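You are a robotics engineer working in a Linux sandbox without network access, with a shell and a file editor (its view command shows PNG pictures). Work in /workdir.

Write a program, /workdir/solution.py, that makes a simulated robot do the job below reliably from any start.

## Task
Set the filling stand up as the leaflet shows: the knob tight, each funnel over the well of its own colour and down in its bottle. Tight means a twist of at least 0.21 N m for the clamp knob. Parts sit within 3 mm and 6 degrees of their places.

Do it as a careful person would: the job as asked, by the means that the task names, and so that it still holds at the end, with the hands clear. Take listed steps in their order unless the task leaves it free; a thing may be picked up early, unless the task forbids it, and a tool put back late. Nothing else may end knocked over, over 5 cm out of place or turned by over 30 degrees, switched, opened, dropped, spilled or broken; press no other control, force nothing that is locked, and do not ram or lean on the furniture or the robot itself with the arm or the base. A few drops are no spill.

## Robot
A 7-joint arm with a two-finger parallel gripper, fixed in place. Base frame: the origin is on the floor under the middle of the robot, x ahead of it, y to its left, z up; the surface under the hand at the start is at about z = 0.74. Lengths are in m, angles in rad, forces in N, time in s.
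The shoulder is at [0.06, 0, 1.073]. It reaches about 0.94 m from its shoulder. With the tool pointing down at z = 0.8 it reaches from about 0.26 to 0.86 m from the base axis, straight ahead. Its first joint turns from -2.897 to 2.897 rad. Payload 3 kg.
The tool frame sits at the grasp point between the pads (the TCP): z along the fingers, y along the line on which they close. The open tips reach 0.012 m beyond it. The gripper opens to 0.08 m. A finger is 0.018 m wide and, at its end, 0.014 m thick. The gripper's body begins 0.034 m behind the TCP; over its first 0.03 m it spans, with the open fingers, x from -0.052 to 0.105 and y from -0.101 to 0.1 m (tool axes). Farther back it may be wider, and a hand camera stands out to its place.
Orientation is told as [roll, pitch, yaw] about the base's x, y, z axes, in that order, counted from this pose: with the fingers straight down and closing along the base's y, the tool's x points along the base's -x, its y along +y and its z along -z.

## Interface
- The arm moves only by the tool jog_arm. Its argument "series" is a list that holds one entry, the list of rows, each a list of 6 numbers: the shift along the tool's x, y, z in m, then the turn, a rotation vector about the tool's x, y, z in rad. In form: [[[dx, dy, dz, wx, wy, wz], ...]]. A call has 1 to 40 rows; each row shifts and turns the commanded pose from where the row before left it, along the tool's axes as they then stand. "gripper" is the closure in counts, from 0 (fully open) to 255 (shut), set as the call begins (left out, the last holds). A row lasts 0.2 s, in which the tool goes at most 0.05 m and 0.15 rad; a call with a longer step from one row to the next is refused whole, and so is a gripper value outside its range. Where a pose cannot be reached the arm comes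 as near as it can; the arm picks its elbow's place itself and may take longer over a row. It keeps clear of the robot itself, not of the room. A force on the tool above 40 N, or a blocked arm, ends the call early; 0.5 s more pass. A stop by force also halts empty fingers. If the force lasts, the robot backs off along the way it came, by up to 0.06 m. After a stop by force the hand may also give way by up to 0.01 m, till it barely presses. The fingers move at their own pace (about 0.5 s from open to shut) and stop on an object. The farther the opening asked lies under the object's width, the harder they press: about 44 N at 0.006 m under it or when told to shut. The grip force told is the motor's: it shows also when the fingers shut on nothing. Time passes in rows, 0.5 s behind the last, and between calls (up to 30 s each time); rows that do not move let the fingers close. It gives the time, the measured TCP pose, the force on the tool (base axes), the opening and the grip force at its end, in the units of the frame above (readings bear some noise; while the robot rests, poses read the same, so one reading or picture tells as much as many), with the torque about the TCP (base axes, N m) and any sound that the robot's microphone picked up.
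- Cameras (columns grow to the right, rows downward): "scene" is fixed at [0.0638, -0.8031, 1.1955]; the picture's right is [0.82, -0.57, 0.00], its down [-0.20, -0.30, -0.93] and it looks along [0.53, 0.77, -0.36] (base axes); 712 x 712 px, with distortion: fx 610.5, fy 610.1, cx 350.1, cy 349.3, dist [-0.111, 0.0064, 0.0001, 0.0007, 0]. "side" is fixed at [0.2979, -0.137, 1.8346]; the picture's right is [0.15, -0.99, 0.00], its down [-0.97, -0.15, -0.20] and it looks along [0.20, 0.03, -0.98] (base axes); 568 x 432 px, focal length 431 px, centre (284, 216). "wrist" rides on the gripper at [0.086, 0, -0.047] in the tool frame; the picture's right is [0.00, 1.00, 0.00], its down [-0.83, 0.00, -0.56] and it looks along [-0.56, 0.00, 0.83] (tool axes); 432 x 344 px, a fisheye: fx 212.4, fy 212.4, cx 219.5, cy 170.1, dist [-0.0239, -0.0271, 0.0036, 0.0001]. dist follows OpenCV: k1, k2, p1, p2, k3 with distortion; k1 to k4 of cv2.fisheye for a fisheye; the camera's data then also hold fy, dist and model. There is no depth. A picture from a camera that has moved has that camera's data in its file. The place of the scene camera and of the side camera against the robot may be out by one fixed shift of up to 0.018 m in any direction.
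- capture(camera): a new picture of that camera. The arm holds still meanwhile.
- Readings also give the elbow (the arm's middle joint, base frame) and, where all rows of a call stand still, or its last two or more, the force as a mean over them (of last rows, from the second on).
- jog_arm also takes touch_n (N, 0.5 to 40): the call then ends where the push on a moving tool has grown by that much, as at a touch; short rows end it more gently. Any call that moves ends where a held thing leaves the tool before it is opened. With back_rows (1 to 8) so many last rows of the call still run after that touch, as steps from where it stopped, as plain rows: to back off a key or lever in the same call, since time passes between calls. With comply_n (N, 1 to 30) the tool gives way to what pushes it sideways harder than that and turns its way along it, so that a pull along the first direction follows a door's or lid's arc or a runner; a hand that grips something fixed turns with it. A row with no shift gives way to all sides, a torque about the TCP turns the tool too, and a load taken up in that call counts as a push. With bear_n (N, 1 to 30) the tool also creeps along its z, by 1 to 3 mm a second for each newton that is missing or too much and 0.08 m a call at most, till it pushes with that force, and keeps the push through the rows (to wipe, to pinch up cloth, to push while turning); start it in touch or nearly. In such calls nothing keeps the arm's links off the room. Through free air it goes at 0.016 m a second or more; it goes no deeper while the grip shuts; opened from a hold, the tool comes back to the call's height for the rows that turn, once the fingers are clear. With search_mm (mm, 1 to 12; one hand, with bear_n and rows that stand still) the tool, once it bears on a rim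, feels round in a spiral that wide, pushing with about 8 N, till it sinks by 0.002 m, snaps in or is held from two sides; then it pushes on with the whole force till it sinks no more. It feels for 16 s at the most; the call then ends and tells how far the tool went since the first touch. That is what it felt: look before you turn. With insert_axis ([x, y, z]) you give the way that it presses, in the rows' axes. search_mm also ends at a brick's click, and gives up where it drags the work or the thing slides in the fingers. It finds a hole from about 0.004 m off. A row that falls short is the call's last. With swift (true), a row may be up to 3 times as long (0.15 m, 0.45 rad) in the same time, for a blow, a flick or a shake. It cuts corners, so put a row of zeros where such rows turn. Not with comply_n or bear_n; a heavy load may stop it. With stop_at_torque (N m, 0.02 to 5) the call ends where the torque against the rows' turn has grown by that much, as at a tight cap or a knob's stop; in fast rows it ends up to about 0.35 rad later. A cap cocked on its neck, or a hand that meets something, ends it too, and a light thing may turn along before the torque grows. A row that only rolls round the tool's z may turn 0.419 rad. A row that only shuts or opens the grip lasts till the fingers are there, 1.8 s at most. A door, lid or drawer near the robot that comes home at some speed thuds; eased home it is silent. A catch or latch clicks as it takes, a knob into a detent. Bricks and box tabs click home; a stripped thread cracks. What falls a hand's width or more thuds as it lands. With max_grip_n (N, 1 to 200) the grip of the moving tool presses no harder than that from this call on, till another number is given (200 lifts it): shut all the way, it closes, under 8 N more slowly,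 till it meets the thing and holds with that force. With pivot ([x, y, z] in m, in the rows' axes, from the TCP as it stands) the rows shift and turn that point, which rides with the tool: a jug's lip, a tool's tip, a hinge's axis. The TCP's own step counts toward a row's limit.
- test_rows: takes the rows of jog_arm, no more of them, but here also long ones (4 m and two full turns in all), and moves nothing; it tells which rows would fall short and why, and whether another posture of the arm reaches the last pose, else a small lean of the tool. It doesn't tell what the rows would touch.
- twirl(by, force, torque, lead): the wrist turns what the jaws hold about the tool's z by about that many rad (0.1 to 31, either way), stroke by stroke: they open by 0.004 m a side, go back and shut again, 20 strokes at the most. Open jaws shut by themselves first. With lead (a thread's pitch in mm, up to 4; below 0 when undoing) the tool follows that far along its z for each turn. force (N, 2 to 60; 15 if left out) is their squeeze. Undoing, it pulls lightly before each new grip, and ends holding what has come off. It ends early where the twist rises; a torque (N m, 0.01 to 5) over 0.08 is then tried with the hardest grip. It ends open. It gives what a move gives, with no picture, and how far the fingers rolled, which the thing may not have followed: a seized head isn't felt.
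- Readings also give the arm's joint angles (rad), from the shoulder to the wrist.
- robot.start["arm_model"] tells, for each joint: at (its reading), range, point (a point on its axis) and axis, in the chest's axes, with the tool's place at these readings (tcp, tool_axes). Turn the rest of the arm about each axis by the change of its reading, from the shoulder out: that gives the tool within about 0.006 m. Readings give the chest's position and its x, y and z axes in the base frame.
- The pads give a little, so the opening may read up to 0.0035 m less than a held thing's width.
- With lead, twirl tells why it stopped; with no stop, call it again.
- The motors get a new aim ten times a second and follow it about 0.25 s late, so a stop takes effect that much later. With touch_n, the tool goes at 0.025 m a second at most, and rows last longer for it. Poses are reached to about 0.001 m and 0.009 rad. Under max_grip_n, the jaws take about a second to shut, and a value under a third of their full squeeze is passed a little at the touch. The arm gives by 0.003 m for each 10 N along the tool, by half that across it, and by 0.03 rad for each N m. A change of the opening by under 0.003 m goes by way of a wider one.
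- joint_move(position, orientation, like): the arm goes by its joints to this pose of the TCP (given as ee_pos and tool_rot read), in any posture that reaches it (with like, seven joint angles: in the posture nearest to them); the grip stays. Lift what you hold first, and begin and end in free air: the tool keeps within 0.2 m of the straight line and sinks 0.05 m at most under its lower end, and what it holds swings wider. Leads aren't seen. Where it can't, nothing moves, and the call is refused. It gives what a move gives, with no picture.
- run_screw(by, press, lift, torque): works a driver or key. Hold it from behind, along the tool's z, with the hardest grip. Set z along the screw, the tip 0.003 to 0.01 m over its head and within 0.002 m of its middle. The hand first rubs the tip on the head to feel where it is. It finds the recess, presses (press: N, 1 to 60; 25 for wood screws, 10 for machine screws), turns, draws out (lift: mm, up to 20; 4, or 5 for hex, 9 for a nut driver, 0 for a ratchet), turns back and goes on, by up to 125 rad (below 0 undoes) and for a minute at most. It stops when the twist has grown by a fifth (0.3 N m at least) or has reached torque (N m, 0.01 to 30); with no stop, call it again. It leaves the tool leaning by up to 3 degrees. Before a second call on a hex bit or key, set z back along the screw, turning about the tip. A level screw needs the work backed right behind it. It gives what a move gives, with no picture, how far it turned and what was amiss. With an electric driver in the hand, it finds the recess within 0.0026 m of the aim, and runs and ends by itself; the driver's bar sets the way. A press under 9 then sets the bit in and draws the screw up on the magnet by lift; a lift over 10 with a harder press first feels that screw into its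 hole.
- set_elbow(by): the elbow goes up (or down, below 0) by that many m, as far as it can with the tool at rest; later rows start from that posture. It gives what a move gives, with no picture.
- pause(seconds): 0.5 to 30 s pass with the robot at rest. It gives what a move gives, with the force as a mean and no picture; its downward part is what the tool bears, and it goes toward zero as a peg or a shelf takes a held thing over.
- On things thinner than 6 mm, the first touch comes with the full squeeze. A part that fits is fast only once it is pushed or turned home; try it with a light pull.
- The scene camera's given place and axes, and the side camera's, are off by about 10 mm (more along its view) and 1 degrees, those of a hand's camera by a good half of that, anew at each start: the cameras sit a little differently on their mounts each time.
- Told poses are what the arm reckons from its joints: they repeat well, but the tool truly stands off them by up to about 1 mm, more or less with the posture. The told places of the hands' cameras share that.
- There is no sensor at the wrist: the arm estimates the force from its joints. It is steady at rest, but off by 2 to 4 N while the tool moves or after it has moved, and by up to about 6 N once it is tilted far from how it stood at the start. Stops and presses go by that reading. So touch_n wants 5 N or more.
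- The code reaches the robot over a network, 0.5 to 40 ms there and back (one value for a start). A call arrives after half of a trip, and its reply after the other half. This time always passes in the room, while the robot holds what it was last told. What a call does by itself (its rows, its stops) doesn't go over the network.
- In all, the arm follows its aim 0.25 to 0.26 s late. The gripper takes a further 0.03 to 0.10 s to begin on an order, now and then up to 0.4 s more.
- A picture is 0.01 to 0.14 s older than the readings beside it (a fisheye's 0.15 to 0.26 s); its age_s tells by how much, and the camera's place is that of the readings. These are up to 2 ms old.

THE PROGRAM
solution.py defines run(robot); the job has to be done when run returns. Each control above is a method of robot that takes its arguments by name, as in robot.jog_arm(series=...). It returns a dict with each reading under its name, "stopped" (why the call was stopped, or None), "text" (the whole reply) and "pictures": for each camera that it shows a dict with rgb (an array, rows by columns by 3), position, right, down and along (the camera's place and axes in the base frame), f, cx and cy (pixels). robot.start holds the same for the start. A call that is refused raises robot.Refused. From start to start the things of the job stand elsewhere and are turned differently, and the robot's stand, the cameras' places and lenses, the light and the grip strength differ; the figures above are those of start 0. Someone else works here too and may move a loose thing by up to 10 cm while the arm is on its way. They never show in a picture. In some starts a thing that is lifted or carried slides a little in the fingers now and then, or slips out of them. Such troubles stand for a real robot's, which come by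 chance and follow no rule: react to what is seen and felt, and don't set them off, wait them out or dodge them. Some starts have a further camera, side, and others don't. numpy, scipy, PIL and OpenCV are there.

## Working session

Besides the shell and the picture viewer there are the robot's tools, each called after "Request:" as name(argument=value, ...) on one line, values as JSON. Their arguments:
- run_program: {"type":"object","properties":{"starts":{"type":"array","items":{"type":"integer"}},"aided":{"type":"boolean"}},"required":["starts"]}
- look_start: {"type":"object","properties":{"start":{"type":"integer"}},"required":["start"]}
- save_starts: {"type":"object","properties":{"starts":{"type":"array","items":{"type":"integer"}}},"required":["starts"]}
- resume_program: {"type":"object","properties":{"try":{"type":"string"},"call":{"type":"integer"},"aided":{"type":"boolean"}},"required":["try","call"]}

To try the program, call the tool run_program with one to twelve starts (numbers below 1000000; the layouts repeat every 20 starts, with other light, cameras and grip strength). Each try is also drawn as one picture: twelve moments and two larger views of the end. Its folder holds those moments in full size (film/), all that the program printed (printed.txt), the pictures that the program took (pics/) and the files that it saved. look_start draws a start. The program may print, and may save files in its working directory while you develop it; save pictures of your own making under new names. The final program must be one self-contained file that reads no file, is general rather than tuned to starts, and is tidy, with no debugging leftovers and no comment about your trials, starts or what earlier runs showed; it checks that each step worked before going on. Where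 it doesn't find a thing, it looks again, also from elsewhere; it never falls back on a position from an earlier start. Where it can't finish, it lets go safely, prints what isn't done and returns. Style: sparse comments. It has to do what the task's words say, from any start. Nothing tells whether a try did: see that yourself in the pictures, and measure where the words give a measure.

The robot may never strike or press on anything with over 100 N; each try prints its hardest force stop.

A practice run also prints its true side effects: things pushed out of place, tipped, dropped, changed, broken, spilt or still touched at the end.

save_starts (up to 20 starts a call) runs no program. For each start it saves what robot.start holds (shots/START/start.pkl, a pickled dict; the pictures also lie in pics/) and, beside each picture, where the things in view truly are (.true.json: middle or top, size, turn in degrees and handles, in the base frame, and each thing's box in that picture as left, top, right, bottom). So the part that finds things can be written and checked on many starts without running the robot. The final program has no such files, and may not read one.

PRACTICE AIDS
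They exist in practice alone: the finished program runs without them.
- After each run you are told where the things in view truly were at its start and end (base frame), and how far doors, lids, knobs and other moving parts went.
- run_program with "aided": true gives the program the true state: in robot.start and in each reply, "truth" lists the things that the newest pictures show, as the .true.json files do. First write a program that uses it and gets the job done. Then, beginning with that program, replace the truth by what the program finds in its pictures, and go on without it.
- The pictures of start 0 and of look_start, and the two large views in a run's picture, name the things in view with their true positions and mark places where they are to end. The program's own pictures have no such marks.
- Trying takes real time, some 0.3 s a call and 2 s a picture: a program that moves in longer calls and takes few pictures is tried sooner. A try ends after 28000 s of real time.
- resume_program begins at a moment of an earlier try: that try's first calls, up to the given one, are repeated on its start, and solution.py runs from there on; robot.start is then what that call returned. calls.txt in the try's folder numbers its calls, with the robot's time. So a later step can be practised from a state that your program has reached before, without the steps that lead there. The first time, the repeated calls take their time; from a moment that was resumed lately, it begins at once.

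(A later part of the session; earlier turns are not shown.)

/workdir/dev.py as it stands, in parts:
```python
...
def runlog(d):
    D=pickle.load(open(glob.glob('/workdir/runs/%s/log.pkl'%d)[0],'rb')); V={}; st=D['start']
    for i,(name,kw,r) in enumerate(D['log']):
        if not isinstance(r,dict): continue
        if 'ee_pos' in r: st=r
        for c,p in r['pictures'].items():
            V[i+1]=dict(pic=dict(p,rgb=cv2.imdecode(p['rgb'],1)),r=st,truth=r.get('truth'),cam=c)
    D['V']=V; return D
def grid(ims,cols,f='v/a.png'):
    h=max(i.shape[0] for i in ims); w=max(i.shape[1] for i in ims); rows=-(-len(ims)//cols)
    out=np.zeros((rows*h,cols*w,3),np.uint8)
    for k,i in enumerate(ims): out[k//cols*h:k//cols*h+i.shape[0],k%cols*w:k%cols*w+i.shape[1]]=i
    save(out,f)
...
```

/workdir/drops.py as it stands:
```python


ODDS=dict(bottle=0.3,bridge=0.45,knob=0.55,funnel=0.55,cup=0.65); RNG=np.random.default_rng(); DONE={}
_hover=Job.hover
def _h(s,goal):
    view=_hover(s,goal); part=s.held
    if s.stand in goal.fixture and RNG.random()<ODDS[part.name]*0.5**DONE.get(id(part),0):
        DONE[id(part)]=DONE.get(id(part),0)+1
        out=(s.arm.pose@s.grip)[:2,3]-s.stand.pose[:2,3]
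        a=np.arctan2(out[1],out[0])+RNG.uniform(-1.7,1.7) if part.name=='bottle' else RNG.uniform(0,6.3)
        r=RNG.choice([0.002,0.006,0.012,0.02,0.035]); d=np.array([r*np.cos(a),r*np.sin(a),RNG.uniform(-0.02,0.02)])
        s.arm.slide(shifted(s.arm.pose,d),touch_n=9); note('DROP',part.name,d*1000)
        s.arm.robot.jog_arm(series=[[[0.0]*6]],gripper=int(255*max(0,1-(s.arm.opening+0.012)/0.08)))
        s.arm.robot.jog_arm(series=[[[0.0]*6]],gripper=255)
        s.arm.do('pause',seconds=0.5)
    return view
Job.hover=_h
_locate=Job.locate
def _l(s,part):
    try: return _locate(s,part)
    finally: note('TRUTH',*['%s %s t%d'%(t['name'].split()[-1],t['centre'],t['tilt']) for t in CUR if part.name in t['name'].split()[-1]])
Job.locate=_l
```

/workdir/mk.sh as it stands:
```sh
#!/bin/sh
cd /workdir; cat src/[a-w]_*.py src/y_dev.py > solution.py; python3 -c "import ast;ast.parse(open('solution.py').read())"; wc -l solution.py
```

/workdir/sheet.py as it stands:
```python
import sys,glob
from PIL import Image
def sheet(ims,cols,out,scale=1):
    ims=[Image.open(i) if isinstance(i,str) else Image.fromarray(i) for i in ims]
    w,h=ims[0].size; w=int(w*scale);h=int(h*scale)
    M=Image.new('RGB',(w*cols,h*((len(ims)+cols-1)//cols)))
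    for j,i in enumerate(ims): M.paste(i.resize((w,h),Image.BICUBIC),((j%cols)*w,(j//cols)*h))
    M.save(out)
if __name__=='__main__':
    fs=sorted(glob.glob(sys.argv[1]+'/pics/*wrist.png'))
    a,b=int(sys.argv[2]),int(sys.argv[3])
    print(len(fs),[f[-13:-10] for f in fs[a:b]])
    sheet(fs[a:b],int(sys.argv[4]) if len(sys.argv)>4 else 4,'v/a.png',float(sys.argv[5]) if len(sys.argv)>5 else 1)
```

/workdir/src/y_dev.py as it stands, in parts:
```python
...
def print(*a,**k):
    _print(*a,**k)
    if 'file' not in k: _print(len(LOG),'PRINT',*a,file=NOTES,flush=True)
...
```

View /workdir/v/a.png

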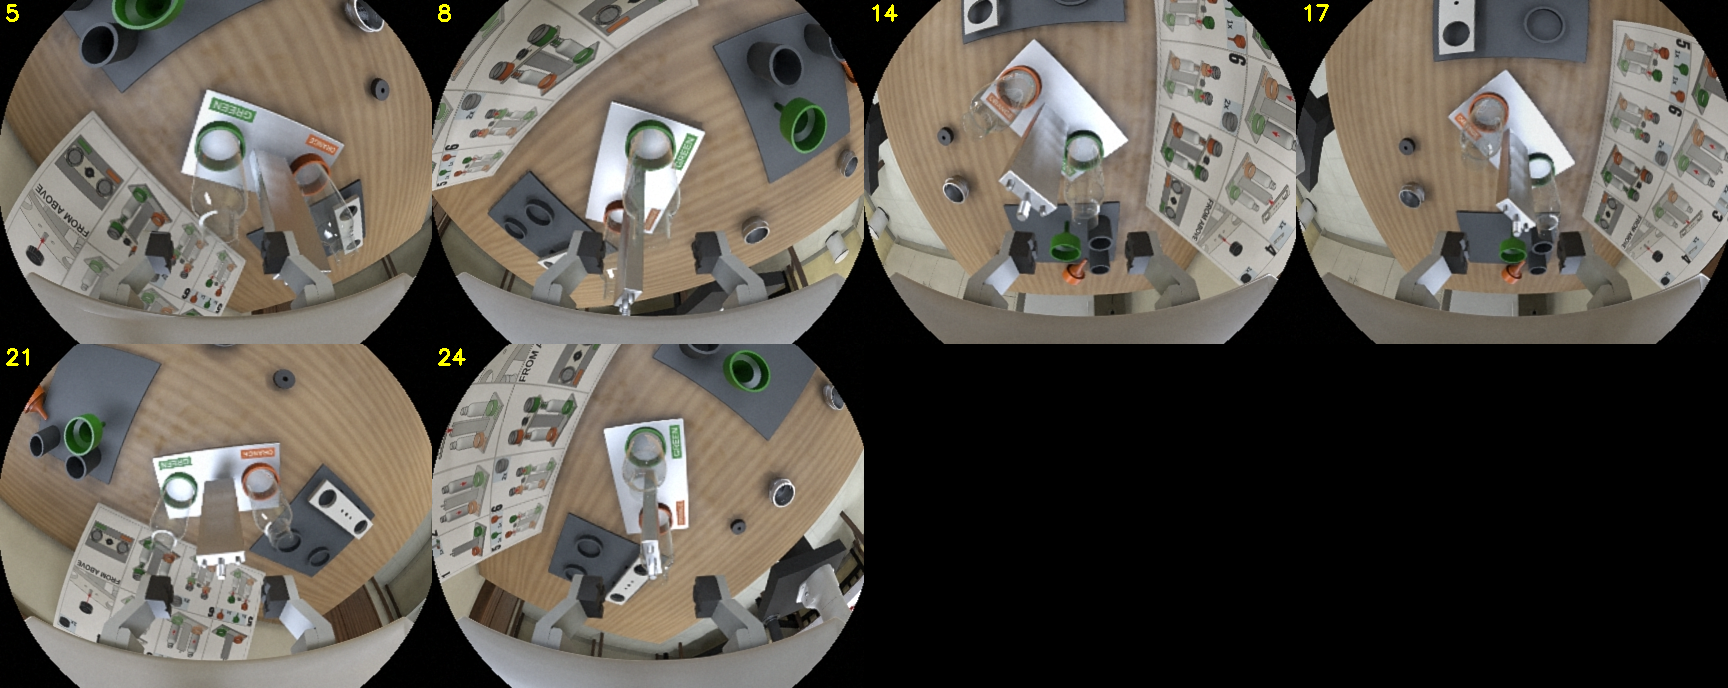

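```bash
cd /workdir && ./mk.sh && cat drops.py >> solution.py
```

```text
2256 solution.py
```

Request:
run_program(starts=[320,321,323,327,328,332,333,335,336,337,338,345], aided=true)

```text
start 320: the program ran to its end; ended at 1623 s after 1014 calls; force stops 0; side effects: filler funnel1 on the floor; picture: runs/040_start320/film.png
truly, at the start (base frame, m): filling stand middle [0.453, -0.059, 0.845], turned -82.0 degrees; funnel bridge middle [0.56, 0.225, 0.765], turned -58.0 degrees; open bottle middle [0.691, 0.324, 0.825], turned 180.0 degrees; filling funnel middle [0.487, -0.265, 0.78], turned -7.0 degrees; strainer cup middle [0.686, -0.211, 0.764], turned -169.0 degrees; open bottle middle [0.599, -0.011, 0.817], turned -26.0 degrees; filling funnel middle [0.425, -0.385, 0.78], turned -104.0 degrees; strainer cup middle [0.675, -0.351, 0.764], turned 74.0 degrees; clamp knob middle [0.833, -0.348, 0.749], turned 130.0 degrees; parts board middle [0.624, 0.264, 0.751], turned -58.0 degrees
truly, at the end (base frame, m): filling stand middle [0.453, -0.059, 0.845], turned -82.0 degrees; funnel bridge middle [0.453, -0.059, 0.932], turned -80.0 degrees; open bottle middle [0.463, -0.126, 0.83], turned 112.0 degrees; filling funnel middle [0.442, 0.009, 0.923], turned -4.0 degrees; strainer cup middle [0.686, -0.211, 0.764], turned -169.0 degrees; open bottle middle [0.443, 0.008, 0.83], turned 55.0 degrees; filling funnel middle [0.364, 0.145, 0.04], turned -29.0 degrees; strainer cup middle [0.675, -0.351, 0.764], turned 74.0 degrees; clamp knob middle [0.453, -0.059, 0.946], turned 159.0 degrees; parts board middle [0.624, 0.264, 0.751], turned -58.0 degrees
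Trying again: the part has slipped
Trying again: the part has slipped
Going back: a bottle no longer shows in its well
Trying again: the knob seems to have moved
Trying again: the knob has slid to the edge of the pads
The knob is down and bears a twist of 0.68 N m.
Trying again: the part has slipped
Trying again: the part has slipped
Taking the other funnel first: the funnel wasn't found
Trying again: the part has slipped
Stopped: the funnel wasn't found. Not done: funnel, cup
cpu 128 calls 1014 t 1623

start 321: the program ran to its end; ended at 2847 s after 1498 calls; force stops 0; side effects: none; picture: runs/040_start321/film.png
truly, at the start (base frame, m): filling stand middle [0.705, -0.074, 0.845], turned -98.0 degrees; funnel bridge middle [0.566, 0.21, 0.765], turned -98.0 degrees; open bottle middle [0.854, 0.29, 0.764], turned 84.0 degrees; filling funnel middle [0.82, -0.39, 0.762], turned 71.0 degrees; strainer cup middle [0.488, -0.149, 0.756], turned 66.0 degrees; open bottle middle [0.57, 0.0, 0.817], turned 150.0 degrees; filling funnel middle [0.466, -0.313, 0.78], turned 58.0 degrees; strainer cup middle [0.562, -0.384, 0.764], turned 84.0 degrees; clamp knob middle [0.614, -0.504, 0.749], turned 83.0 degrees; parts board middle [0.64, 0.199, 0.751], turned -98.0 degrees
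truly, at the end (base frame, m): filling stand middle [0.705, -0.074, 0.845], turned -98.0 degrees; funnel bridge middle [0.705, -0.073, 0.932], turned -99.0 degrees; open bottle middle [0.415, 0.424, 0.817], turned 24.0 degrees; filling funnel middle [0.699, -0.01, 0.947], turned -43.0 degrees; strainer cup middle [0.488, -0.149, 0.756], turned 66.0 degrees; open bottle middle [0.715, -0.006, 0.83], turned -10.0 degrees; filling funnel middle [0.694, -0.139, 0.923], turned 20.0 degrees; strainer cup middle [0.562, -0.384, 0.764], turned 84.0 degrees; clamp knob middle [0.705, -0.074, 0.946], turned 75.0 degrees; parts board middle [0.64, 0.199, 0.751], turned -98.0 degrees
Trying again: the part has slipped
Trying again: the part has slipped
Trying again: the part has slipped
Trying again: the part has slipped
The knob is down and bears a twist of 0.56 N m.
Trying again: the part has slipped
Taking the other funnel first: the funnel wasn't found
Trying again: the part has slipped
Going back: a bottle no longer shows in its well
Trying again: the hand met something on its way to the bottle
Stopped: the bottle isn't in place. Not done: bottle, funnel, cup
cpu 1277 calls 1498 t 2847

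start 323: the program ran to its end; ended at 469 s after 319 calls; force stops 0; side effects: none; picture: runs/040_start323/film.png
truly, at the start (base frame, m): filling stand middle [0.308, 0.553, 0.845], turned 137.0 degrees; funnel bridge middle [0.115, 0.78, 0.765], turned -45.0 degrees; open bottle middle [0.228, 0.776, 0.825], turned 25.0 degrees; filling funnel middle [0.547, 0.306, 0.788], turned -151.0 degrees; strainer cup middle [0.429, 0.621, 0.756], turned 49.0 degrees; open bottle middle [0.098, 0.487, 0.817], turned -179.0 degrees; filling funnel middle [0.694, 0.533, 0.78], turned -64.0 degrees; strainer cup middle [0.432, 0.32, 0.756], turned 75.0 degrees; clamp knob middle [0.595, 0.472, 0.757], turned 11.0 degrees; parts board middle [0.55, 0.451, 0.772], turned -45.0 degrees
truly, at the end (base frame, m): filling stand middle [0.308, 0.553, 0.845], turned 137.0 degrees; funnel bridge middle [0.308, 0.553, 0.932], turned -44.0 degrees; open bottle middle [0.259, 0.6, 0.83], turned 37.0 degrees; filling funnel middle [0.547, 0.306, 0.788], turned -151.0 degrees; strainer cup middle [0.429, 0.621, 0.756], turned 49.0 degrees; open bottle middle [0.359, 0.506, 0.83], turned 161.0 degrees; filling funnel middle [0.694, 0.533, 0.78], turned -64.0 degrees; strainer cup middle [0.432, 0.32, 0.756], turned 75.0 degrees; clamp knob middle [0.388, 0.739, 0.755], turned 8.0 degrees; parts board middle [0.55, 0.451, 0.772], turned -45.0 degrees
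Trying again: the part has slipped
Trying again: the knob seems to have moved
Trying again: the part has slipped
Stopped: the knob can't be grasped. Not done: knob, funnel, cup
cpu 59 calls 319 t 469

start 327: the program ran to its end; ended at 1622 s after 977 calls; force stops 0; side effects: none; picture: runs/040_start327/film.png
truly, at the start (base frame, m): filling stand middle [0.429, 0.297, 0.845], turned 41.0 degrees; funnel bridge middle [0.327, 0.568, 0.765], turned -45.0 degrees; open bottle middle [0.296, 0.811, 0.764], turned -142.0 degrees; filling funnel middle [0.652, 0.105, 0.78], turned -159.0 degrees; strainer cup middle [0.734, 0.423, 0.756], turned -41.0 degrees; open bottle middle [0.356, 0.431, 0.817], turned -32.0 degrees; filling funnel middle [0.605, 0.233, 0.788], turned 2.0 degrees; strainer cup middle [0.563, 0.487, 0.756], turned -1.0 degrees; clamp knob middle [0.706, 0.277, 0.757], turned -76.0 degrees
truly, at the end (base frame, m): filling stand middle [0.429, 0.297, 0.845], turned 41.0 degrees; funnel bridge middle [0.429, 0.297, 0.932], turned -141.0 degrees; open bottle middle [0.479, 0.34, 0.83], turned -117.0 degrees; filling funnel middle [0.376, 0.254, 0.923], turned -80.0 degrees; strainer cup middle [0.376, 0.253, 0.961], turned -12.0 degrees; open bottle middle [0.377, 0.252, 0.83], turned -73.0 degrees; filling funnel middle [0.482, 0.341, 0.923], turned 56.0 degrees; strainer cup middle [0.481, 0.341, 0.961], turned -149.0 degrees; clamp knob middle [0.429, 0.297, 0.946], turned -102.0 degrees
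Trying again: the part has slipped
The knob is down and bears a twist of 0.71 N m.
Trying again: the part has slipped
Trying again: the cup seems to have moved
Trying again: the part has slipped
Trying again: the part has slipped
The stand is set up.
cpu 157 calls 977 t 1622

start 328: the program ran to its end; ended at 1512 s after 938 calls; force stops 0; side effects: filler bridge on the floor; picture: runs/040_start328/film.png
truly, at the start (base frame, m): filling stand middle [0.439, 0.011, 0.845], turned -101.0 degrees; funnel bridge middle [0.582, 0.313, 0.765], turned -86.0 degrees; open bottle middle [0.857, 0.362, 0.764], turned 94.0 degrees; filling funnel middle [0.579, -0.209, 0.788], turned -131.0 degrees; strainer cup middle [0.59, 0.011, 0.756], turned -146.0 degrees; open bottle middle [0.711, 0.266, 0.825], turned -86.0 degrees; filling funnel middle [0.602, 0.114, 0.78], turned -144.0 degrees; strainer cup middle [0.613, -0.321, 0.764], turned 6.0 degrees; clamp knob middle [0.651, -0.251, 0.757], turned -23.0 degrees; parts board middle [0.644, -0.306, 0.772], turned -98.0 degrees
truly, at the end (base frame, m): filling stand middle [0.439, 0.011, 0.845], turned -101.0 degrees; funnel bridge middle [0.069, 0.283, 0.005], turned 170.0 degrees; open bottle middle [0.427, -0.055, 0.83], turned 129.0 degrees; filling funnel middle [0.579, -0.209, 0.788], turned -131.0 degrees; strainer cup middle [0.59, 0.011, 0.756], turned -146.0 degrees; open bottle middle [0.453, 0.076, 0.83], turned -161.0 degrees; filling funnel middle [0.602, 0.114, 0.78], turned -144.0 degrees; strainer cup middle [0.613, -0.321, 0.764], turned 6.0 degrees; clamp knob middle [0.651, -0.251, 0.757], turned -23.0 degrees; parts board middle [0.657, 0.318, 0.751], turned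 -86.0 degrees
Trying again: the part has slipped
Going back: a bottle no longer shows in its well
Trying again: the hand met something on its way to the bottle
Trying again: the bottle seems to have moved
Trying again: the part has slipped
Trying again: the part has slipped
Trying again: the part has slipped
Trying again: the part has slipped
Stopped: the bridge wasn't found. Not done: bridge, knob, funnel, cup
cpu 239 calls 938 t 1512

start 332: the program ran to its end; ended at 536 s after 350 calls; force stops 0; side effects: none; picture: runs/040_start332/film.png
truly, at the start (base frame, m): filling stand middle [0.592, -0.066, 0.845], turned 85.0 degrees; funnel bridge middle [0.528, 0.273, 0.765], turned -111.0 degrees; open bottle middle [0.798, 0.177, 0.764], turned -110.0 degrees; filling funnel middle [0.888, -0.337, 0.78], turned 95.0 degrees; strainer cup middle [0.457, -0.326, 0.756], turned -14.0 degrees; open bottle middle [0.455, 0.033, 0.817], turned 96.0 degrees; filling funnel middle [0.642, -0.3, 0.788], turned 101.0 degrees; strainer cup middle [0.542, -0.496, 0.756], turned 68.0 degrees; clamp knob middle [0.479, -0.108, 0.749], turned -129.0 degrees
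truly, at the end (base frame, m): filling stand middle [0.592, -0.066, 0.845], turned 85.0 degrees; funnel bridge middle [0.592, -0.056, 0.951], turned -101.0 degrees; open bottle middle [0.587, -0.132, 0.83], turned 27.0 degrees; filling funnel middle [0.888, -0.337, 0.78], turned 95.0 degrees; strainer cup middle [0.457, -0.326, 0.756], turned -14.0 degrees; open bottle middle [0.596, -0.006, 0.832], turned 36.0 degrees; filling funnel middle [0.642, -0.3, 0.788], turned 101.0 degrees; strainer cup middle [0.542, -0.496, 0.756], turned 68.0 degrees; clamp knob middle [0.479, -0.108, 0.749], turned -129.0 degrees; parts board middle [0.598, 0.246, 0.751], turned -111.0 degrees
Trying again: the part has slipped
Stopped: the bridge wasn't found. Not done: bridge, knob, funnel, cup
cpu 100 calls 350 t 536

start 333: the program ran to its end; ended at 790 s after 531 calls; force stops 0; side effects: none; picture: runs/040_start333/film.png
truly, at the start (base frame, m): filling stand middle [0.617, -0.002, 0.845], turned -7.0 degrees; funnel bridge middle [0.583, 0.22, 0.765], turned -90.0 degrees; open bottle middle [0.863, 0.302, 0.764], turned -82.0 degrees; filling funnel middle [0.852, -0.334, 0.78], turned -8.0 degrees; strainer cup middle [0.482, -0.344, 0.756], turned 54.0 degrees; open bottle middle [0.457, 0.229, 0.817], turned -171.0 degrees; filling funnel middle [0.647, -0.468, 0.78], turned 48.0 degrees; strainer cup middle [0.454, -0.245, 0.756], turned 44.0 degrees; clamp knob middle [0.717, -0.183, 0.749], turned -138.0 degrees; parts board middle [0.658, -0.32, 0.772], turned -90.0 degrees
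truly, at the end (base frame, m): filling stand middle [0.617, -0.002, 0.845], turned -7.0 degrees; funnel bridge middle [0.693, 0.008, 0.906], turned 180.0 degrees; open bottle middle [0.55, 0.006, 0.83], turned 23.0 degrees; filling funnel middle [0.852, -0.334, 0.78], turned -8.0 degrees; strainer cup middle [0.482, -0.344, 0.756], turned 54.0 degrees; open bottle middle [0.722, -0.012, 0.823], turned 137.0 degrees; filling funnel middle [0.647, -0.468, 0.78], turned 48.0 degrees; strainer cup middle [0.454, -0.245, 0.756], turned 44.0 degrees; clamp knob middle [0.717, -0.183, 0.749], turned -138.0 degrees
Trying again: the part has slipped
Trying again: the bottle seems to have moved
Trying again: the fingers missed the bottle
Trying again: the part has slipped
Stopped: the bridge wasn't found. Not done: bridge, knob, funnel, cup
cpu 124 calls 531 t 790

start 335: the program ran to its end; ended at 480 s after 336 calls; force stops 0; side effects: none; picture: runs/040_start335/film.png
truly, at the start (base frame, m): filling stand middle [0.658, -0.099, 0.845], turned -95.0 degrees; funnel bridge middle [0.564, 0.171, 0.765], turned -96.0 degrees; open bottle middle [0.833, 0.182, 0.817], turned -94.0 degrees; filling funnel middle [0.776, -0.523, 0.78], turned -38.0 degrees; strainer cup middle [0.485, -0.218, 0.756], turned 87.0 degrees; open bottle middle [0.694, 0.355, 0.764], turned -179.0 degrees; filling funnel middle [0.56, -0.533, 0.78], turned -133.0 degrees; strainer cup middle [0.616, -0.34, 0.764], turned -173.0 degrees; clamp knob middle [0.642, -0.248, 0.75], turned 132.0 degrees; parts board middle [0.658, -0.37, 0.772], turned -90.0 degrees
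truly, at the end (base frame, m): filling stand middle [0.658, -0.099, 0.845], turned -95.0 degrees; funnel bridge middle [0.656, -0.107, 0.952], turned -95.0 degrees; open bottle middle [0.663, -0.033, 0.83], turned -148.0 degrees; filling funnel middle [0.776, -0.523, 0.78], turned -38.0 degrees; strainer cup middle [0.485, -0.218, 0.756], turned 87.0 degrees; open bottle middle [0.652, -0.16, 0.831], turned 160.0 degrees; filling funnel middle [0.56, -0.533, 0.78], turned -133.0 degrees; strainer cup middle [0.616, -0.34, 0.764], turned -173.0 degrees; clamp knob middle [0.642, -0.248, 0.75], turned 132.0 degrees; parts board middle [0.639, 0.163, 0.751], turned -96.0 degrees
Trying again: the part has slipped
Stopped: the bridge wasn't found. Not done: bridge, knob, funnel, cup
cpu 87 calls 336 t 480

start 336: the program ran to its end; ended at 513 s after 323 calls; force stops 0; side effects: none; picture: runs/040_start336/film.png
truly, at the start (base frame, m): filling stand middle [0.417, 0.296, 0.845], turned 41.0 degrees; funnel bridge middle [0.279, 0.571, 0.765], turned -55.0 degrees; open bottle middle [0.48, 0.776, 0.764], turned -58.0 degrees; filling funnel middle [0.85, 0.142, 0.788], turned 157.0 degrees; strainer cup middle [0.587, 0.391, 0.756], turned -144.0 degrees; open bottle middle [0.51, 0.485, 0.817], turned -146.0 degrees; filling funnel middle [0.568, 0.575, 0.78], turned 67.0 degrees; strainer cup middle [0.775, 0.07, 0.764], turned -91.0 degrees; clamp knob middle [0.685, 0.445, 0.749], turned -129.0 degrees; parts board middle [0.774, 0.189, 0.772], turned -36.0 degrees
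truly, at the end (base frame, m): filling stand middle [0.417, 0.296, 0.845], turned 41.0 degrees; funnel bridge middle [0.279, 0.571, 0.765], turned -55.0 degrees; open bottle middle [0.467, 0.339, 0.83], turned 172.0 degrees; filling funnel middle [0.85, 0.142, 0.788], turned 157.0 degrees; strainer cup middle [0.587, 0.391, 0.756], turned -144.0 degrees; open bottle middle [0.21, 0.068, 0.07], turned 167.0 degrees; filling funnel middle [0.568, 0.575, 0.78], turned 67.0 degrees; strainer cup middle [0.775, 0.07, 0.764], turned -91.0 degrees; clamp knob middle [0.685, 0.445, 0.749], turned -129.0 degrees
Trying again: the part has slipped
Stopped: the bottle wasn't found. Not done: bottle, bridge, knob, funnel, cup
cpu 97 calls 323 t 513

start 337: the program ran to its end; ended at 1153 s after 619 calls; force stops 0; side effects: none; picture: runs/040_start337/film.png
truly, at the start (base frame, m): filling stand middle [0.5, -0.015, 0.845], turned -5.0 degrees; funnel bridge middle [0.539, 0.227, 0.765], turned -76.0 degrees; open bottle middle [0.802, 0.3, 0.764], turned -82.0 degrees; filling funnel middle [0.49, -0.403, 0.78], turned -73.0 degrees; strainer cup middle [0.551, -0.232, 0.764], turned -80.0 degrees; open bottle middle [0.779, 0.082, 0.764], turned -167.0 degrees; filling funnel middle [0.674, -0.413, 0.788], turned -86.0 degrees; strainer cup middle [0.582, -0.446, 0.761], turned -108.0 degrees; clamp knob middle [0.602, -0.151, 0.749], turned -8.0 degrees
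truly, at the end (base frame, m): filling stand middle [0.5, -0.015, 0.845], turned -5.0 degrees; funnel bridge middle [0.5, -0.015, 0.932], turned -5.0 degrees; open bottle middle [0.566, -0.02, 0.83], turned 48.0 degrees; filling funnel middle [0.432, -0.009, 0.923], turned -34.0 degrees; strainer cup middle [0.569, -0.021, 0.961], turned -53.0 degrees; open bottle middle [0.434, -0.01, 0.83], turned 118.0 degrees; filling funnel middle [0.569, -0.021, 0.923], turned -6.0 degrees; strainer cup middle [0.433, -0.01, 0.961], turned -59.0 degrees; clamp knob middle [0.5, -0.015, 0.946], turned -12.0 degrees; parts board middle [0.612, 0.245, 0.751], turned -76.0 degrees
Trying again: the part has slipped
The knob is down and bears a twist of 0.73 N m.
The stand is set up.
cpu 117 calls 619 t 1153

start 338: the program ran to its end; ended at 2183 s after 1069 calls; force stops 0; side effects: none; picture: runs/040_start338/film.png
truly, at the start (base frame, m): filling stand middle [0.588, 0.018, 0.845], turned 106.0 degrees; funnel bridge middle [0.583, 0.27, 0.765], turned -90.0 degrees; open bottle middle [0.494, 0.28, 0.817], turned 172.0 degrees; filling funnel middle [0.654, -0.175, 0.788], turned -95.0 degrees; strainer cup middle [0.558, -0.152, 0.763], turned 32.0 degrees; open bottle middle [0.723, -0.073, 0.817], turned -101.0 degrees; filling funnel middle [0.86, -0.322, 0.78], turned -123.0 degrees; strainer cup middle [0.426, -0.173, 0.756], turned 70.0 degrees; clamp knob middle [0.611, -0.237, 0.757], turned -6.0 degrees; parts board middle [0.658, 0.27, 0.751], turned -90.0 degrees
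truly, at the end (base frame, m): filling stand middle [0.588, 0.017, 0.845], turned 106.0 degrees; funnel bridge middle [0.588, 0.018, 0.932], turned -74.0 degrees; open bottle middle [0.384, -0.461, 0.817], turned 76.0 degrees; filling funnel middle [0.654, -0.175, 0.788], turned -95.0 degrees; strainer cup middle [0.558, -0.152, 0.763], turned 32.0 degrees; open bottle middle [0.607, -0.046, 0.83], turned 80.0 degrees; filling funnel middle [0.57, 0.084, 0.923], turned -86.0 degrees; strainer cup middle [0.426, -0.173, 0.756], turned 70.0 degrees; clamp knob middle [0.588, 0.017, 0.946], turned -14.0 degrees
Trying again: the part has slipped
The knob is down and bears a twist of 0.64 N m.
Trying again: the part has slipped
Going back: a bottle no longer shows in its well
Trying again: the part has slipped
Trying again: the part has slipped
Stopped: the bottle isn't in place. Not done: bottle, funnel, cup
cpu 1073 calls 1069 t 2183

start 345: the program ran to its end; ended at 1190 s after 689 calls; force stops 0; side effects: none; picture: runs/040_start345/film.png
truly, at the start (base frame, m): filling stand middle [0.541, -0.012, 0.845], turned -15.0 degrees; funnel bridge middle [0.567, 0.254, 0.765], turned -98.0 degrees; open bottle middle [0.725, 0.066, 0.817], turned -170.0 degrees; filling funnel middle [0.836, -0.398, 0.78], turned 5.0 degrees; strainer cup middle [0.629, -0.513, 0.756], turned -6.0 degrees; open bottle middle [0.803, 0.314, 0.817], turned 122.0 degrees; filling funnel middle [0.607, -0.254, 0.788], turned 175.0 degrees; strainer cup middle [0.469, -0.167, 0.756], turned 74.0 degrees; clamp knob middle [0.584, -0.393, 0.757], turned 176.0 degrees; parts board middle [0.658, -0.32, 0.772], turned -90.0 degrees
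truly, at the end (base frame, m): filling stand middle [0.54, -0.012, 0.845], turned -15.0 degrees; funnel bridge middle [0.54, -0.012, 0.932], turned 164.0 degrees; open bottle middle [0.606, -0.031, 0.83], turned -154.0 degrees; filling funnel middle [0.475, 0.007, 0.923], turned 109.0 degrees; strainer cup middle [0.474, 0.008, 0.961], turned 35.0 degrees; open bottle middle [0.476, 0.006, 0.83], turned -147.0 degrees; filling funnel middle [0.606, -0.029, 0.923], turned -158.0 degrees; strainer cup middle [0.605, -0.029, 0.961], turned 81.0 degrees; clamp knob middle [0.54, -0.012, 0.946], turned 172.0 degrees; parts board middle [0.641, 0.243, 0.751], turned -98.0 degrees
Trying again: the part has slipped
The knob is down and bears a twist of 0.65 N m.
Trying again: the funnel seems to have moved
Trying again: the part has slipped
The stand is set up.
cpu 98 calls 689 t 1190
```

```bash
cd /workdir; for r in 332 335 338 321; do echo == $r; grep -E "DROP|TRUTH|over bottle.*[0-9]$|Trying|Going|Stopped|confirm|find again|plan" runs/040_start$r/notes.txt | awk '/DROP (bridge|funnel)/{p=1} p' | cut -c1-175 | head -$([ $r -lt 336 -a $r -gt 330 ] && echo 12 || echo 34); done
```

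```text
== 332
229 DROP bridge [-0.42, 1.95, -6.84]
233 PRINT Trying again: the part has slipped
246 confirm bridge 0.06 err[-4.8, -49.0, -19.1] t0.0/46 y6.2; (40.1mm 0.2deg)
263 find again bridge 0.22
309 find again bridge inf bridge 0.56 err[438.4, 344.4, 8.5] t12.3/0 y-12.9;
349 find again bridge inf
349 TRUTH bridge [0.592, -0.056, 0.951] t46
349 PRINT Stopped: the bridge wasn't found. Not done: bridge, knob, funnel, cup
== 335
218 DROP bridge [-1.8, -0.88, -0.01]
222 PRINT Trying again: the part has slipped
234 confirm bridge 0.11 err[3.7, 8.3, -19.3] t8.2/43 y-0.7; (3.2mm 8.3deg)
250 find again bridge 0.22
295 find again bridge inf
335 find again bridge inf
335 TRUTH bridge [0.656, -0.107, 0.952] t43
335 PRINT Stopped: the bridge wasn't found. Not done: bridge, knob, funnel, cup
== 338
436 DROP funnel [4.58, -3.87, 17.14]
440 PRINT Trying again: the part has slipped
450 confirm funnel 0.76 err[0.4, 0.1, -0.8] t0.0/0; (1.5mm 0.0deg)
450 TRUTH funnel [0.654, -0.175, 0.788] t0 funnel [0.57, 0.084, 0.923] t0
461 over bottle 0.26 err[-0.5, -0.1, -1.4] t0.0/0; 0.1426 0.6597
461 over bottle 0.25 err[-0.6, 0.3, -1.4] t0.0/0; 0.05341 0.5726
461 PRINT Going back: a bottle no longer shows in its well
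473 confirm bottle 0.11 err[-25.5, -35.5, -4.0] t0.0/0; (43.7mm 0.0deg)
486 find again bottle 0.22 bottle 0.61 err[-0.0, 1.1, 0.4] t90.1/91;
499 confirm bottle 0.28 err[0.0, 0.1, -0.0] t91.4/91; (1.8mm 1.3deg)
499 TRUTH bottle [0.515, 0.144, 0.765] t91 bottle [0.607, -0.046, 0.83] t0
499 plan 8.03 None 1.402 [0.0, 0.0, 141.5]
548 confirm bottle 0.45 err[-0.1, 0.3, 0.6] t89.2/90; (7.2mm 0.8deg)
548 TRUTH bottle [0.394, -0.44, 0.764] t90 bottle [0.607, -0.046, 0.83] t0
548 plan 6.963 None 44.25 [0.0, 0.0, 145.0]
584 confirm bottle 0.35 err[-1.6, 0.8, 1.6] t0.0/0; (1.7mm 0.1deg)
584 TRUTH bottle [0.399, -0.437, 0.817] t0 bottle [0.607, -0.046, 0.83] t0
584 plan 6.979 None 45 [0.0, 0.0, 145.0]
629 confirm bottle 0.47 err[-0.3, 0.4, 0.1] t89.5/90; (6.7mm 0.5deg)
629 TRUTH bottle [0.397, -0.432, 0.764] t90 bottle [0.607, -0.046, 0.83] t0
629 plan 6.967 None 44.49 [0.0, 0.0, 145.0]
644 PRINT Trying again: the part has slipped
658 confirm bottle 0.13 err[-4.0, -3.7, 6.4] t90.7/90; (151.2mm 178.7deg)
672 find again bottle 0.22 bottle 0.64 err[0.3, -0.0, -1.7] t90.7/90;
684 find again cup 0.18
684 confirm bottle 0.44 err[0.2, -0.2, -0.2] t90.6/90; (1.4mm 0.1deg)
684 TRUTH bottle [0.422, -0.379, 0.764] t90 bottle [0.607, -0.046, 0.83] t0
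684 plan 8.003 None 0.6244 [0.0, 0.0, 141.5]
720 confirm bottle 0.44 err[-0.0, 0.4, 0.2] t90.3/90; (1.8mm 0.6deg)
720 TRUTH bottle [0.398, -0.437, 0.764] t90 bottle [0.607, -0.046, 0.83] t0
720 plan 7.046 None 48.7 [-1.03, 0.19, 147.71]
760 confirm bottle 0.32 err[-0.7, 0.6, 1.8] t0.0/0; (1.5mm 0.2deg)
760 TRUTH bottle [0.398, -0.438, 0.817] t0 bottle [0.607, -0.046, 0.83] t0
760 plan 6.997 None 42.19 [0.25, -0.37, 144.9]
== 321
402 DROP bridge [-27.71, 21.37, -19.84]
406 PRINT Trying again: the part has slipped
420 confirm bridge 0.09 err[65.1, 18.5, -0.2] t0.0/180 y-64.0; (52.0mm 2.0deg)
438 find again bridge 0.22 bridge 0.79 err[0.1, 0.6, -0.1] t0.8/180 y0.1;
450 confirm bridge 0.80 err[-0.0, 0.3, -0.1] t0.8/180 y0.2; (0.3mm 0.1deg)
450 TRUTH bridge [0.584, -0.026, 0.745] t180
460 over bottle 0.15 err[-1.3, 0.1, -0.7] t0.0/0; 0.155 0.8246
460 over bottle 0.26 err[-1.2, 1.0, -0.7] t0.0/0; 0.132 0.6963
460 plan 0.8308 0.069 0.7722 [-0.0, 0.0, 15.0]
482 DROP bridge [-5.7, 1.88, 15.01]
486 PRINT Trying again: the part has slipped
498 confirm bridge 0.09 err[-12.2, 30.9, -69.7] t0.0/179 y-1.4; (33.2mm 1.5deg)
515 find again bridge 0.22 bridge 0.79 err[0.5, 1.1, -0.3] t0.3/180 y0.4;
526 confirm bridge 0.84 err[0.3, 0.9, 0.1] t0.3/180 y0.5; (0.4mm 0.1deg)
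526 TRUTH bridge [0.56, -0.032, 0.745] t180
536 over bottle 0.15 err[-1.2, 0.0, -0.6] t0.0/0; 0.239 0.7526
536 over bottle 0.26 err[-1.1, 1.0, -0.6] t0.0/0; 0.1429 0.805
536 plan 0.7103 0.069 0.3447 [0.0, -0.0, 15.0]
588 confirm bridge 0.73 err[-0.5, 0.4, 0.1] t0.0/180 y0.4; (0.4mm 0.4deg)
588 TRUTH bridge [0.705, -0.073, 0.932] t180
598 confirm knob 0.69 err[0.1, 0.3, -0.3] t0.0/0; (2.5mm 5.3deg)
598 TRUTH knob [0.614, -0.504, 0.749] t0
598 plan 0.0132 0.0515 8.538e-07 [0.0, 0.0, 16.4]
635 confirm knob 0.69 err[-0.7, 1.0, 0.3] t0.0/0; (0.8mm 0.0deg)
635 TRUTH knob [0.705, -0.074, 0.953] t0
682 confirm knob 0.58 err[-0.7, 0.9, -0.6] t0.0/0; (0.9mm 0.0deg)
682 TRUTH knob [0.705, -0.074, 0.946] t0
694 confirm funnel 0.70 err[-0.6, -0.1, -0.6] t71.7/71; (1.4mm 0.6deg)
694 TRUTH funnel [0.82, -0.39, 0.762] t71 funnel [0.466, -0.313, 0.78] t0
694 plan 2.912 0.0995 29.65 [-6.53, 1.87, 60.91]
719 DROP funnel [-11.67, -2.78, -10.81]
723 PRINT Trying again: the part has slipped
737 confirm funnel 0.30 err[-1.9, 1.2, -26.7] t0.0/6; (17.4mm 0.0deg)
756 find again funnel 0.22
```

```bash
cd /workdir && export OMP_NUM_THREADS=1 OPENBLAS_NUM_THREADS=1; for r in 332 335; do n=$(grep "confirm bridge" runs/040_start$r/notes.txt | sed -n 2p | cut -d' ' -f1); echo $r $n; (python3 replay.py 040_start$r $((n-1)) | tail -1) & done; wait; ls runs/040*/state*
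```

```text
332 246
335 234
halt Halt()
halt Halt()
runs/040_start332/state_245.pkl
runs/040_start335/state_233.pkl
```

```bash
cd /workdir && export OMP_NUM_THREADS=1 OPENBLAS_NUM_THREADS=1; for r in 338 321 320; do echo == $r; grep -E "DROP|over bottle.*[0-9]$|Going|TRUTH bottle" runs/040_start$r/notes.txt | cut -c1-140 | head -22; done; python3 - <<'E'
from dev import *
for r in ('338','321','320'):
    D=runlog('040_start'+r); V=D['V']; last=None
    for k in sorted(V):
        b=sorted((tuple(np.round(t['centre'],2).tolist()),t['tilt']//20) for t in V[k]['truth'] or [] if 'bottle' in t['name'])
        if len(b)==2 and b!=last and k>150: print(r,k,b); last=b
        if k>(470 if r=='338' else 980 if r=='321' else 420): break
ims=[]
for r,n in (('332',246),('335',234)):
    D=runlog('040_start'+r); V=D['V']; ims+=[V[k]['pic']['rgb'] for k in [k for k in sorted(V) if k<=n][-3:]]
grid(ims,3)
E
```

```text
== 338
67 TRUTH bottle [0.494, 0.28, 0.817] t0 bottle [0.723, -0.073, 0.817] t0
86 DROP bottle [5.97, 0.57, 14.32]
126 TRUTH bottle [0.494, 0.28, 0.817] t0 bottle [0.529, -0.086, 0.771] t103
189 TRUTH bottle [0.494, 0.28, 0.817] t0 bottle [0.607, -0.046, 0.83] t0
202 TRUTH bottle [0.494, 0.28, 0.817] t0 bottle [0.607, -0.046, 0.83] t0
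245 TRUTH bottle [0.571, 0.083, 0.83] t0 bottle [0.607, -0.046, 0.83] t0
436 DROP funnel [4.58, -3.87, 17.14]
461 over bottle 0.26 err[-0.5, -0.1, -1.4] t0.0/0; 0.1426 0.6597
461 over bottle 0.25 err[-0.6, 0.3, -1.4] t0.0/0; 0.05341 0.5726
461 PRINT Going back: a bottle no longer shows in its well
499 TRUTH bottle [0.515, 0.144, 0.765] t91 bottle [0.607, -0.046, 0.83] t0
548 TRUTH bottle [0.394, -0.44, 0.764] t90 bottle [0.607, -0.046, 0.83] t0
584 TRUTH bottle [0.399, -0.437, 0.817] t0 bottle [0.607, -0.046, 0.83] t0
629 TRUTH bottle [0.397, -0.432, 0.764] t90 bottle [0.607, -0.046, 0.83] t0
684 TRUTH bottle [0.422, -0.379, 0.764] t90 bottle [0.607, -0.046, 0.83] t0
720 TRUTH bottle [0.398, -0.437, 0.764] t90 bottle [0.607, -0.046, 0.83] t0
760 TRUTH bottle [0.398, -0.438, 0.817] t0 bottle [0.607, -0.046, 0.83] t0
799 TRUTH bottle [0.402, -0.433, 0.764] t90 bottle [0.607, -0.046, 0.83] t0
842 TRUTH bottle [0.399, -0.438, 0.817] t0 bottle [0.607, -0.046, 0.83] t0
877 TRUTH bottle [0.396, -0.435, 0.764] t90 bottle [0.607, -0.046, 0.83] t0
919 TRUTH bottle [0.4, -0.438, 0.817] t0 bottle [0.607, -0.046, 0.83] t0
962 TRUTH bottle [0.398, -0.44, 0.764] t90 bottle [0.607, -0.046, 0.83] t0
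== 321
69 TRUTH bottle [0.854, 0.29, 0.764] t90 bottle [0.57, 0.0, 0.817] t0
111 TRUTH bottle [0.418, 0.422, 0.764] t90 bottle [0.57, 0.0, 0.817] t0
164 TRUTH bottle [0.696, -0.139, 0.83] t0 bottle [0.57, 0.0, 0.817] t0
175 TRUTH bottle [0.696, -0.139, 0.83] t0 bottle [0.57, 0.0, 0.817] t0
203 DROP bottle [-5.94, 0.86, -13.06]
250 TRUTH bottle [0.696, -0.139, 0.83] t0 bottle [0.804, -0.015, 0.764] t90
260 over bottle 0.15 err[-1.2, 0.1, -0.6] t0.0/0; 0.2212 0.7526
302 TRUTH bottle [0.696, -0.139, 0.83] t0 bottle [0.419, 0.42, 0.764] t90
333 DROP bottle [-2.69, 11.69, -16.56]
353 TRUTH bottle [0.696, -0.139, 0.83] t0 bottle [0.714, -0.006, 0.83] t0
364 over bottle 0.15 err[-1.1, -0.0, -1.0] t0.0/0; 0.1691 0.8142
402 DROP bridge [-27.71, 21.37, -19.84]
460 over bottle 0.15 err[-1.3, 0.1, -0.7] t0.0/0; 0.155 0.8246
460 over bottle 0.26 err[-1.2, 1.0, -0.7] t0.0/0; 0.132 0.6963
482 DROP bridge [-5.7, 1.88, 15.01]
536 over bottle 0.15 err[-1.2, 0.0, -0.6] t0.0/0; 0.239 0.7526
536 over bottle 0.26 err[-1.1, 1.0, -0.6] t0.0/0; 0.1429 0.805
719 DROP funnel [-11.67, -2.78, -10.81]
862 over bottle 0.15 err[-1.3, -0.1, -0.9] t0.0/0; 0.1727 0.643
862 over bottle 0.26 err[-1.0, 0.9, -0.9] t0.0/0; 0.1866 0.5663
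883 DROP funnel [5.36, 10.74, -15.55]
910 over bottle 0.15 err[-1.2, -0.0, -0.7] t0.0/0; 0.01378 0.6441
== 320
68 TRUTH bottle [0.691, 0.324, 0.825] t0 bottle [0.599, -0.011, 0.817] t0
105 TRUTH bottle [0.462, -0.126, 0.83] t0 bottle [0.599, -0.011, 0.817] t0
116 TRUTH bottle [0.462, -0.126, 0.83] t0 bottle [0.599, -0.011, 0.817] t0
156 TRUTH bottle [0.462, -0.126, 0.83] t0 bottle [0.444, 0.008, 0.83] t0
215 DROP bridge [14.76, 13.5, 10.84]
269 over bottle 0.24 err[-1.4, -1.4, -1.3] t0.0/0; 0.2394 0.7925
269 over bottle 0.22 err[0.5, 0.8, -1.3] t0.0/0; 0.004773 0.501
269 PRINT Going back: a bottle no longer shows in its well
308 TRUTH bottle [0.463, -0.126, 0.83] t0 bottle [0.366, -0.012, 0.779] t110
361 TRUTH bottle [0.463, -0.126, 0.83] t0 bottle [0.442, 0.009, 0.83] t0
632 DROP funnel [-9.07, 7.86, 10.43]
689 over bottle 0.24 err[0.1, -1.6, -1.2] t0.0/0; 0.1596 0.547
689 over bottle 0.24 err[-1.3, -0.4, -1.2] t0.0/0; 0.1602 0.6226
712 DROP funnel [-0.72, 34.99, -0.93]
842 over bottle 0.24 err[0.2, -1.4, -1.3] t0.0/0; 0.2173 0.4864
842 over bottle 0.24 err[-1.4, -0.2, -1.3] t0.0/0; 0.1847 0.5105
864 DROP funnel [5.66, 2.0, -8.16]
890 over bottle 0.24 err[-0.2, -1.3, -0.9] t0.0/0; 0.2246 0.4833
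890 over bottle 0.24 err[-1.3, 1.1, -0.9] t0.0/0; 0.14 0.4937
338 155 [((0.49, 0.28, 0.82), 0), ((0.52, -0.08, 0.87), 5)]
338 158 [((0.49, 0.28, 0.82), 0), ((0.52, -0.08, 0.9), 5)]
338 165 [((0.49, 0.28, 0.82), 0), ((0.61, -0.05, 0.89), 0)]
338 168 [((0.49, 0.28, 0.82), 0), ((0.61, -0.05, 0.86), 0)]
338 171 [((0.49, 0.28, 0.82), 0), ((0.61, -0.05, 0.88), 0)]
338 182 [((0.49, 0.28, 0.82), 0), ((0.61, -0.05, 0.83), 0)]
338 217 [((0.5, 0.28, 0.92), 0), ((0.61, -0.05, 0.83), 0)]
338 220 [((0.5, 0.28, 0.94), 0), ((0.61, -0.05, 0.83), 0)]
338 224 [((0.57, 0.08, 0.89), 0), ((0.61, -0.05, 0.83), 0)]
338 227 [((0.57, 0.08, 0.86), 0), ((0.61, -0.05, 0.83), 0)]
338 230 [((0.57, 0.08, 0.88), 0), ((0.61, -0.05, 0.83), 0)]
338 238 [((0.57, 0.08, 0.83), 0), ((0.61, -0.05, 0.83), 0)]
338 444 [((0.52, 0.14, 0.76), 4), ((0.61, -0.05, 0.83), 0)]
321 157 [((0.57, 0.0, 0.82), 0), ((0.7, -0.14, 0.83), 0)]
321 191 [((0.57, 0.0, 0.92), 0), ((0.7, -0.14, 0.83), 0)]
321 194 [((0.57, 0.0, 0.94), 0), ((0.7, -0.14, 0.83), 0)]
321 198 [((0.7, -0.14, 0.83), 0), ((0.72, -0.0, 0.89), 0)]
321 201 [((0.7, -0.14, 0.83), 0), ((0.72, -0.0, 0.92), 0)]
321 212 [((0.7, -0.14, 0.83), 0), ((0.8, -0.02, 0.76), 4)]
321 276 [((0.7, -0.14, 0.83), 0), ((0.78, -0.01, 0.86), 4)]
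321 279 [((0.7, -0.14, 0.83), 0), ((0.78, -0.01, 0.89), 4)]
321 284 [((0.42, 0.42, 0.86), 4), ((0.7, -0.14, 0.83), 0)]
321 287 [((0.42, 0.42, 0.89), 4), ((0.7, -0.14, 0.83), 0)]
321 295 [((0.42, 0.42, 0.76), 4), ((0.7, -0.14, 0.83), 0)]
321 318 [((0.38, 0.42, 0.85), 4), ((0.7, -0.14, 0.83), 0)]
321 321 [((0.38, 0.42, 0.88), 4), ((0.7, -0.14, 0.83), 0)]
321 328 [((0.7, -0.14, 0.83), 0), ((0.72, -0.01, 0.89), 0)]
321 331 [((0.7, -0.14, 0.83), 0), ((0.72, -0.01, 0.92), 0)]
321 343 [((0.7, -0.14, 0.83), 0), ((0.71, -0.01, 0.83), 0)]
321 412 [((0.7, -0.14, 0.83), 0), ((0.72, -0.01, 0.83), 0)]
321 892 [((0.54, -0.15, 0.76), 4), ((0.72, -0.01, 0.83), 0)]
321 960 [((0.54, -0.18, 0.86), 4), ((0.72, -0.01, 0.83), 0)]
321 963 [((0.54, -0.18, 0.88), 4), ((0.72, -0.01, 0.83), 0)]
321 969 [((0.43, 0.4, 0.91), 0), ((0.72, -0.01, 0.83), 0)]
321 972 [((0.43, 0.4, 0.94), 0), ((0.72, -0.01, 0.83), 0)]
321 981 [((0.42, 0.42, 0.82), 0), ((0.72, -0.01, 0.83), 0)]
320 153 [((0.44, 0.01, 0.83), 0), ((0.46, -0.13, 0.83), 0)]
320 223 [((0.37, -0.01, 0.78), 5), ((0.46, -0.13, 0.83), 0)]
320 328 [((0.35, -0.02, 0.88), 5), ((0.46, -0.13, 0.83), 0)]
320 338 [((0.44, 0.01, 0.89), 0), ((0.46, -0.13, 0.83), 0)]
320 341 [((0.44, 0.01, 0.86), 0), ((0.46, -0.13, 0.83), 0)]
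320 344 [((0.44, 0.01, 0.88), 0), ((0.46, -0.13, 0.83), 0)]
320 354 [((0.44, 0.01, 0.83), 0), ((0.46, -0.13, 0.83), 0)]
```

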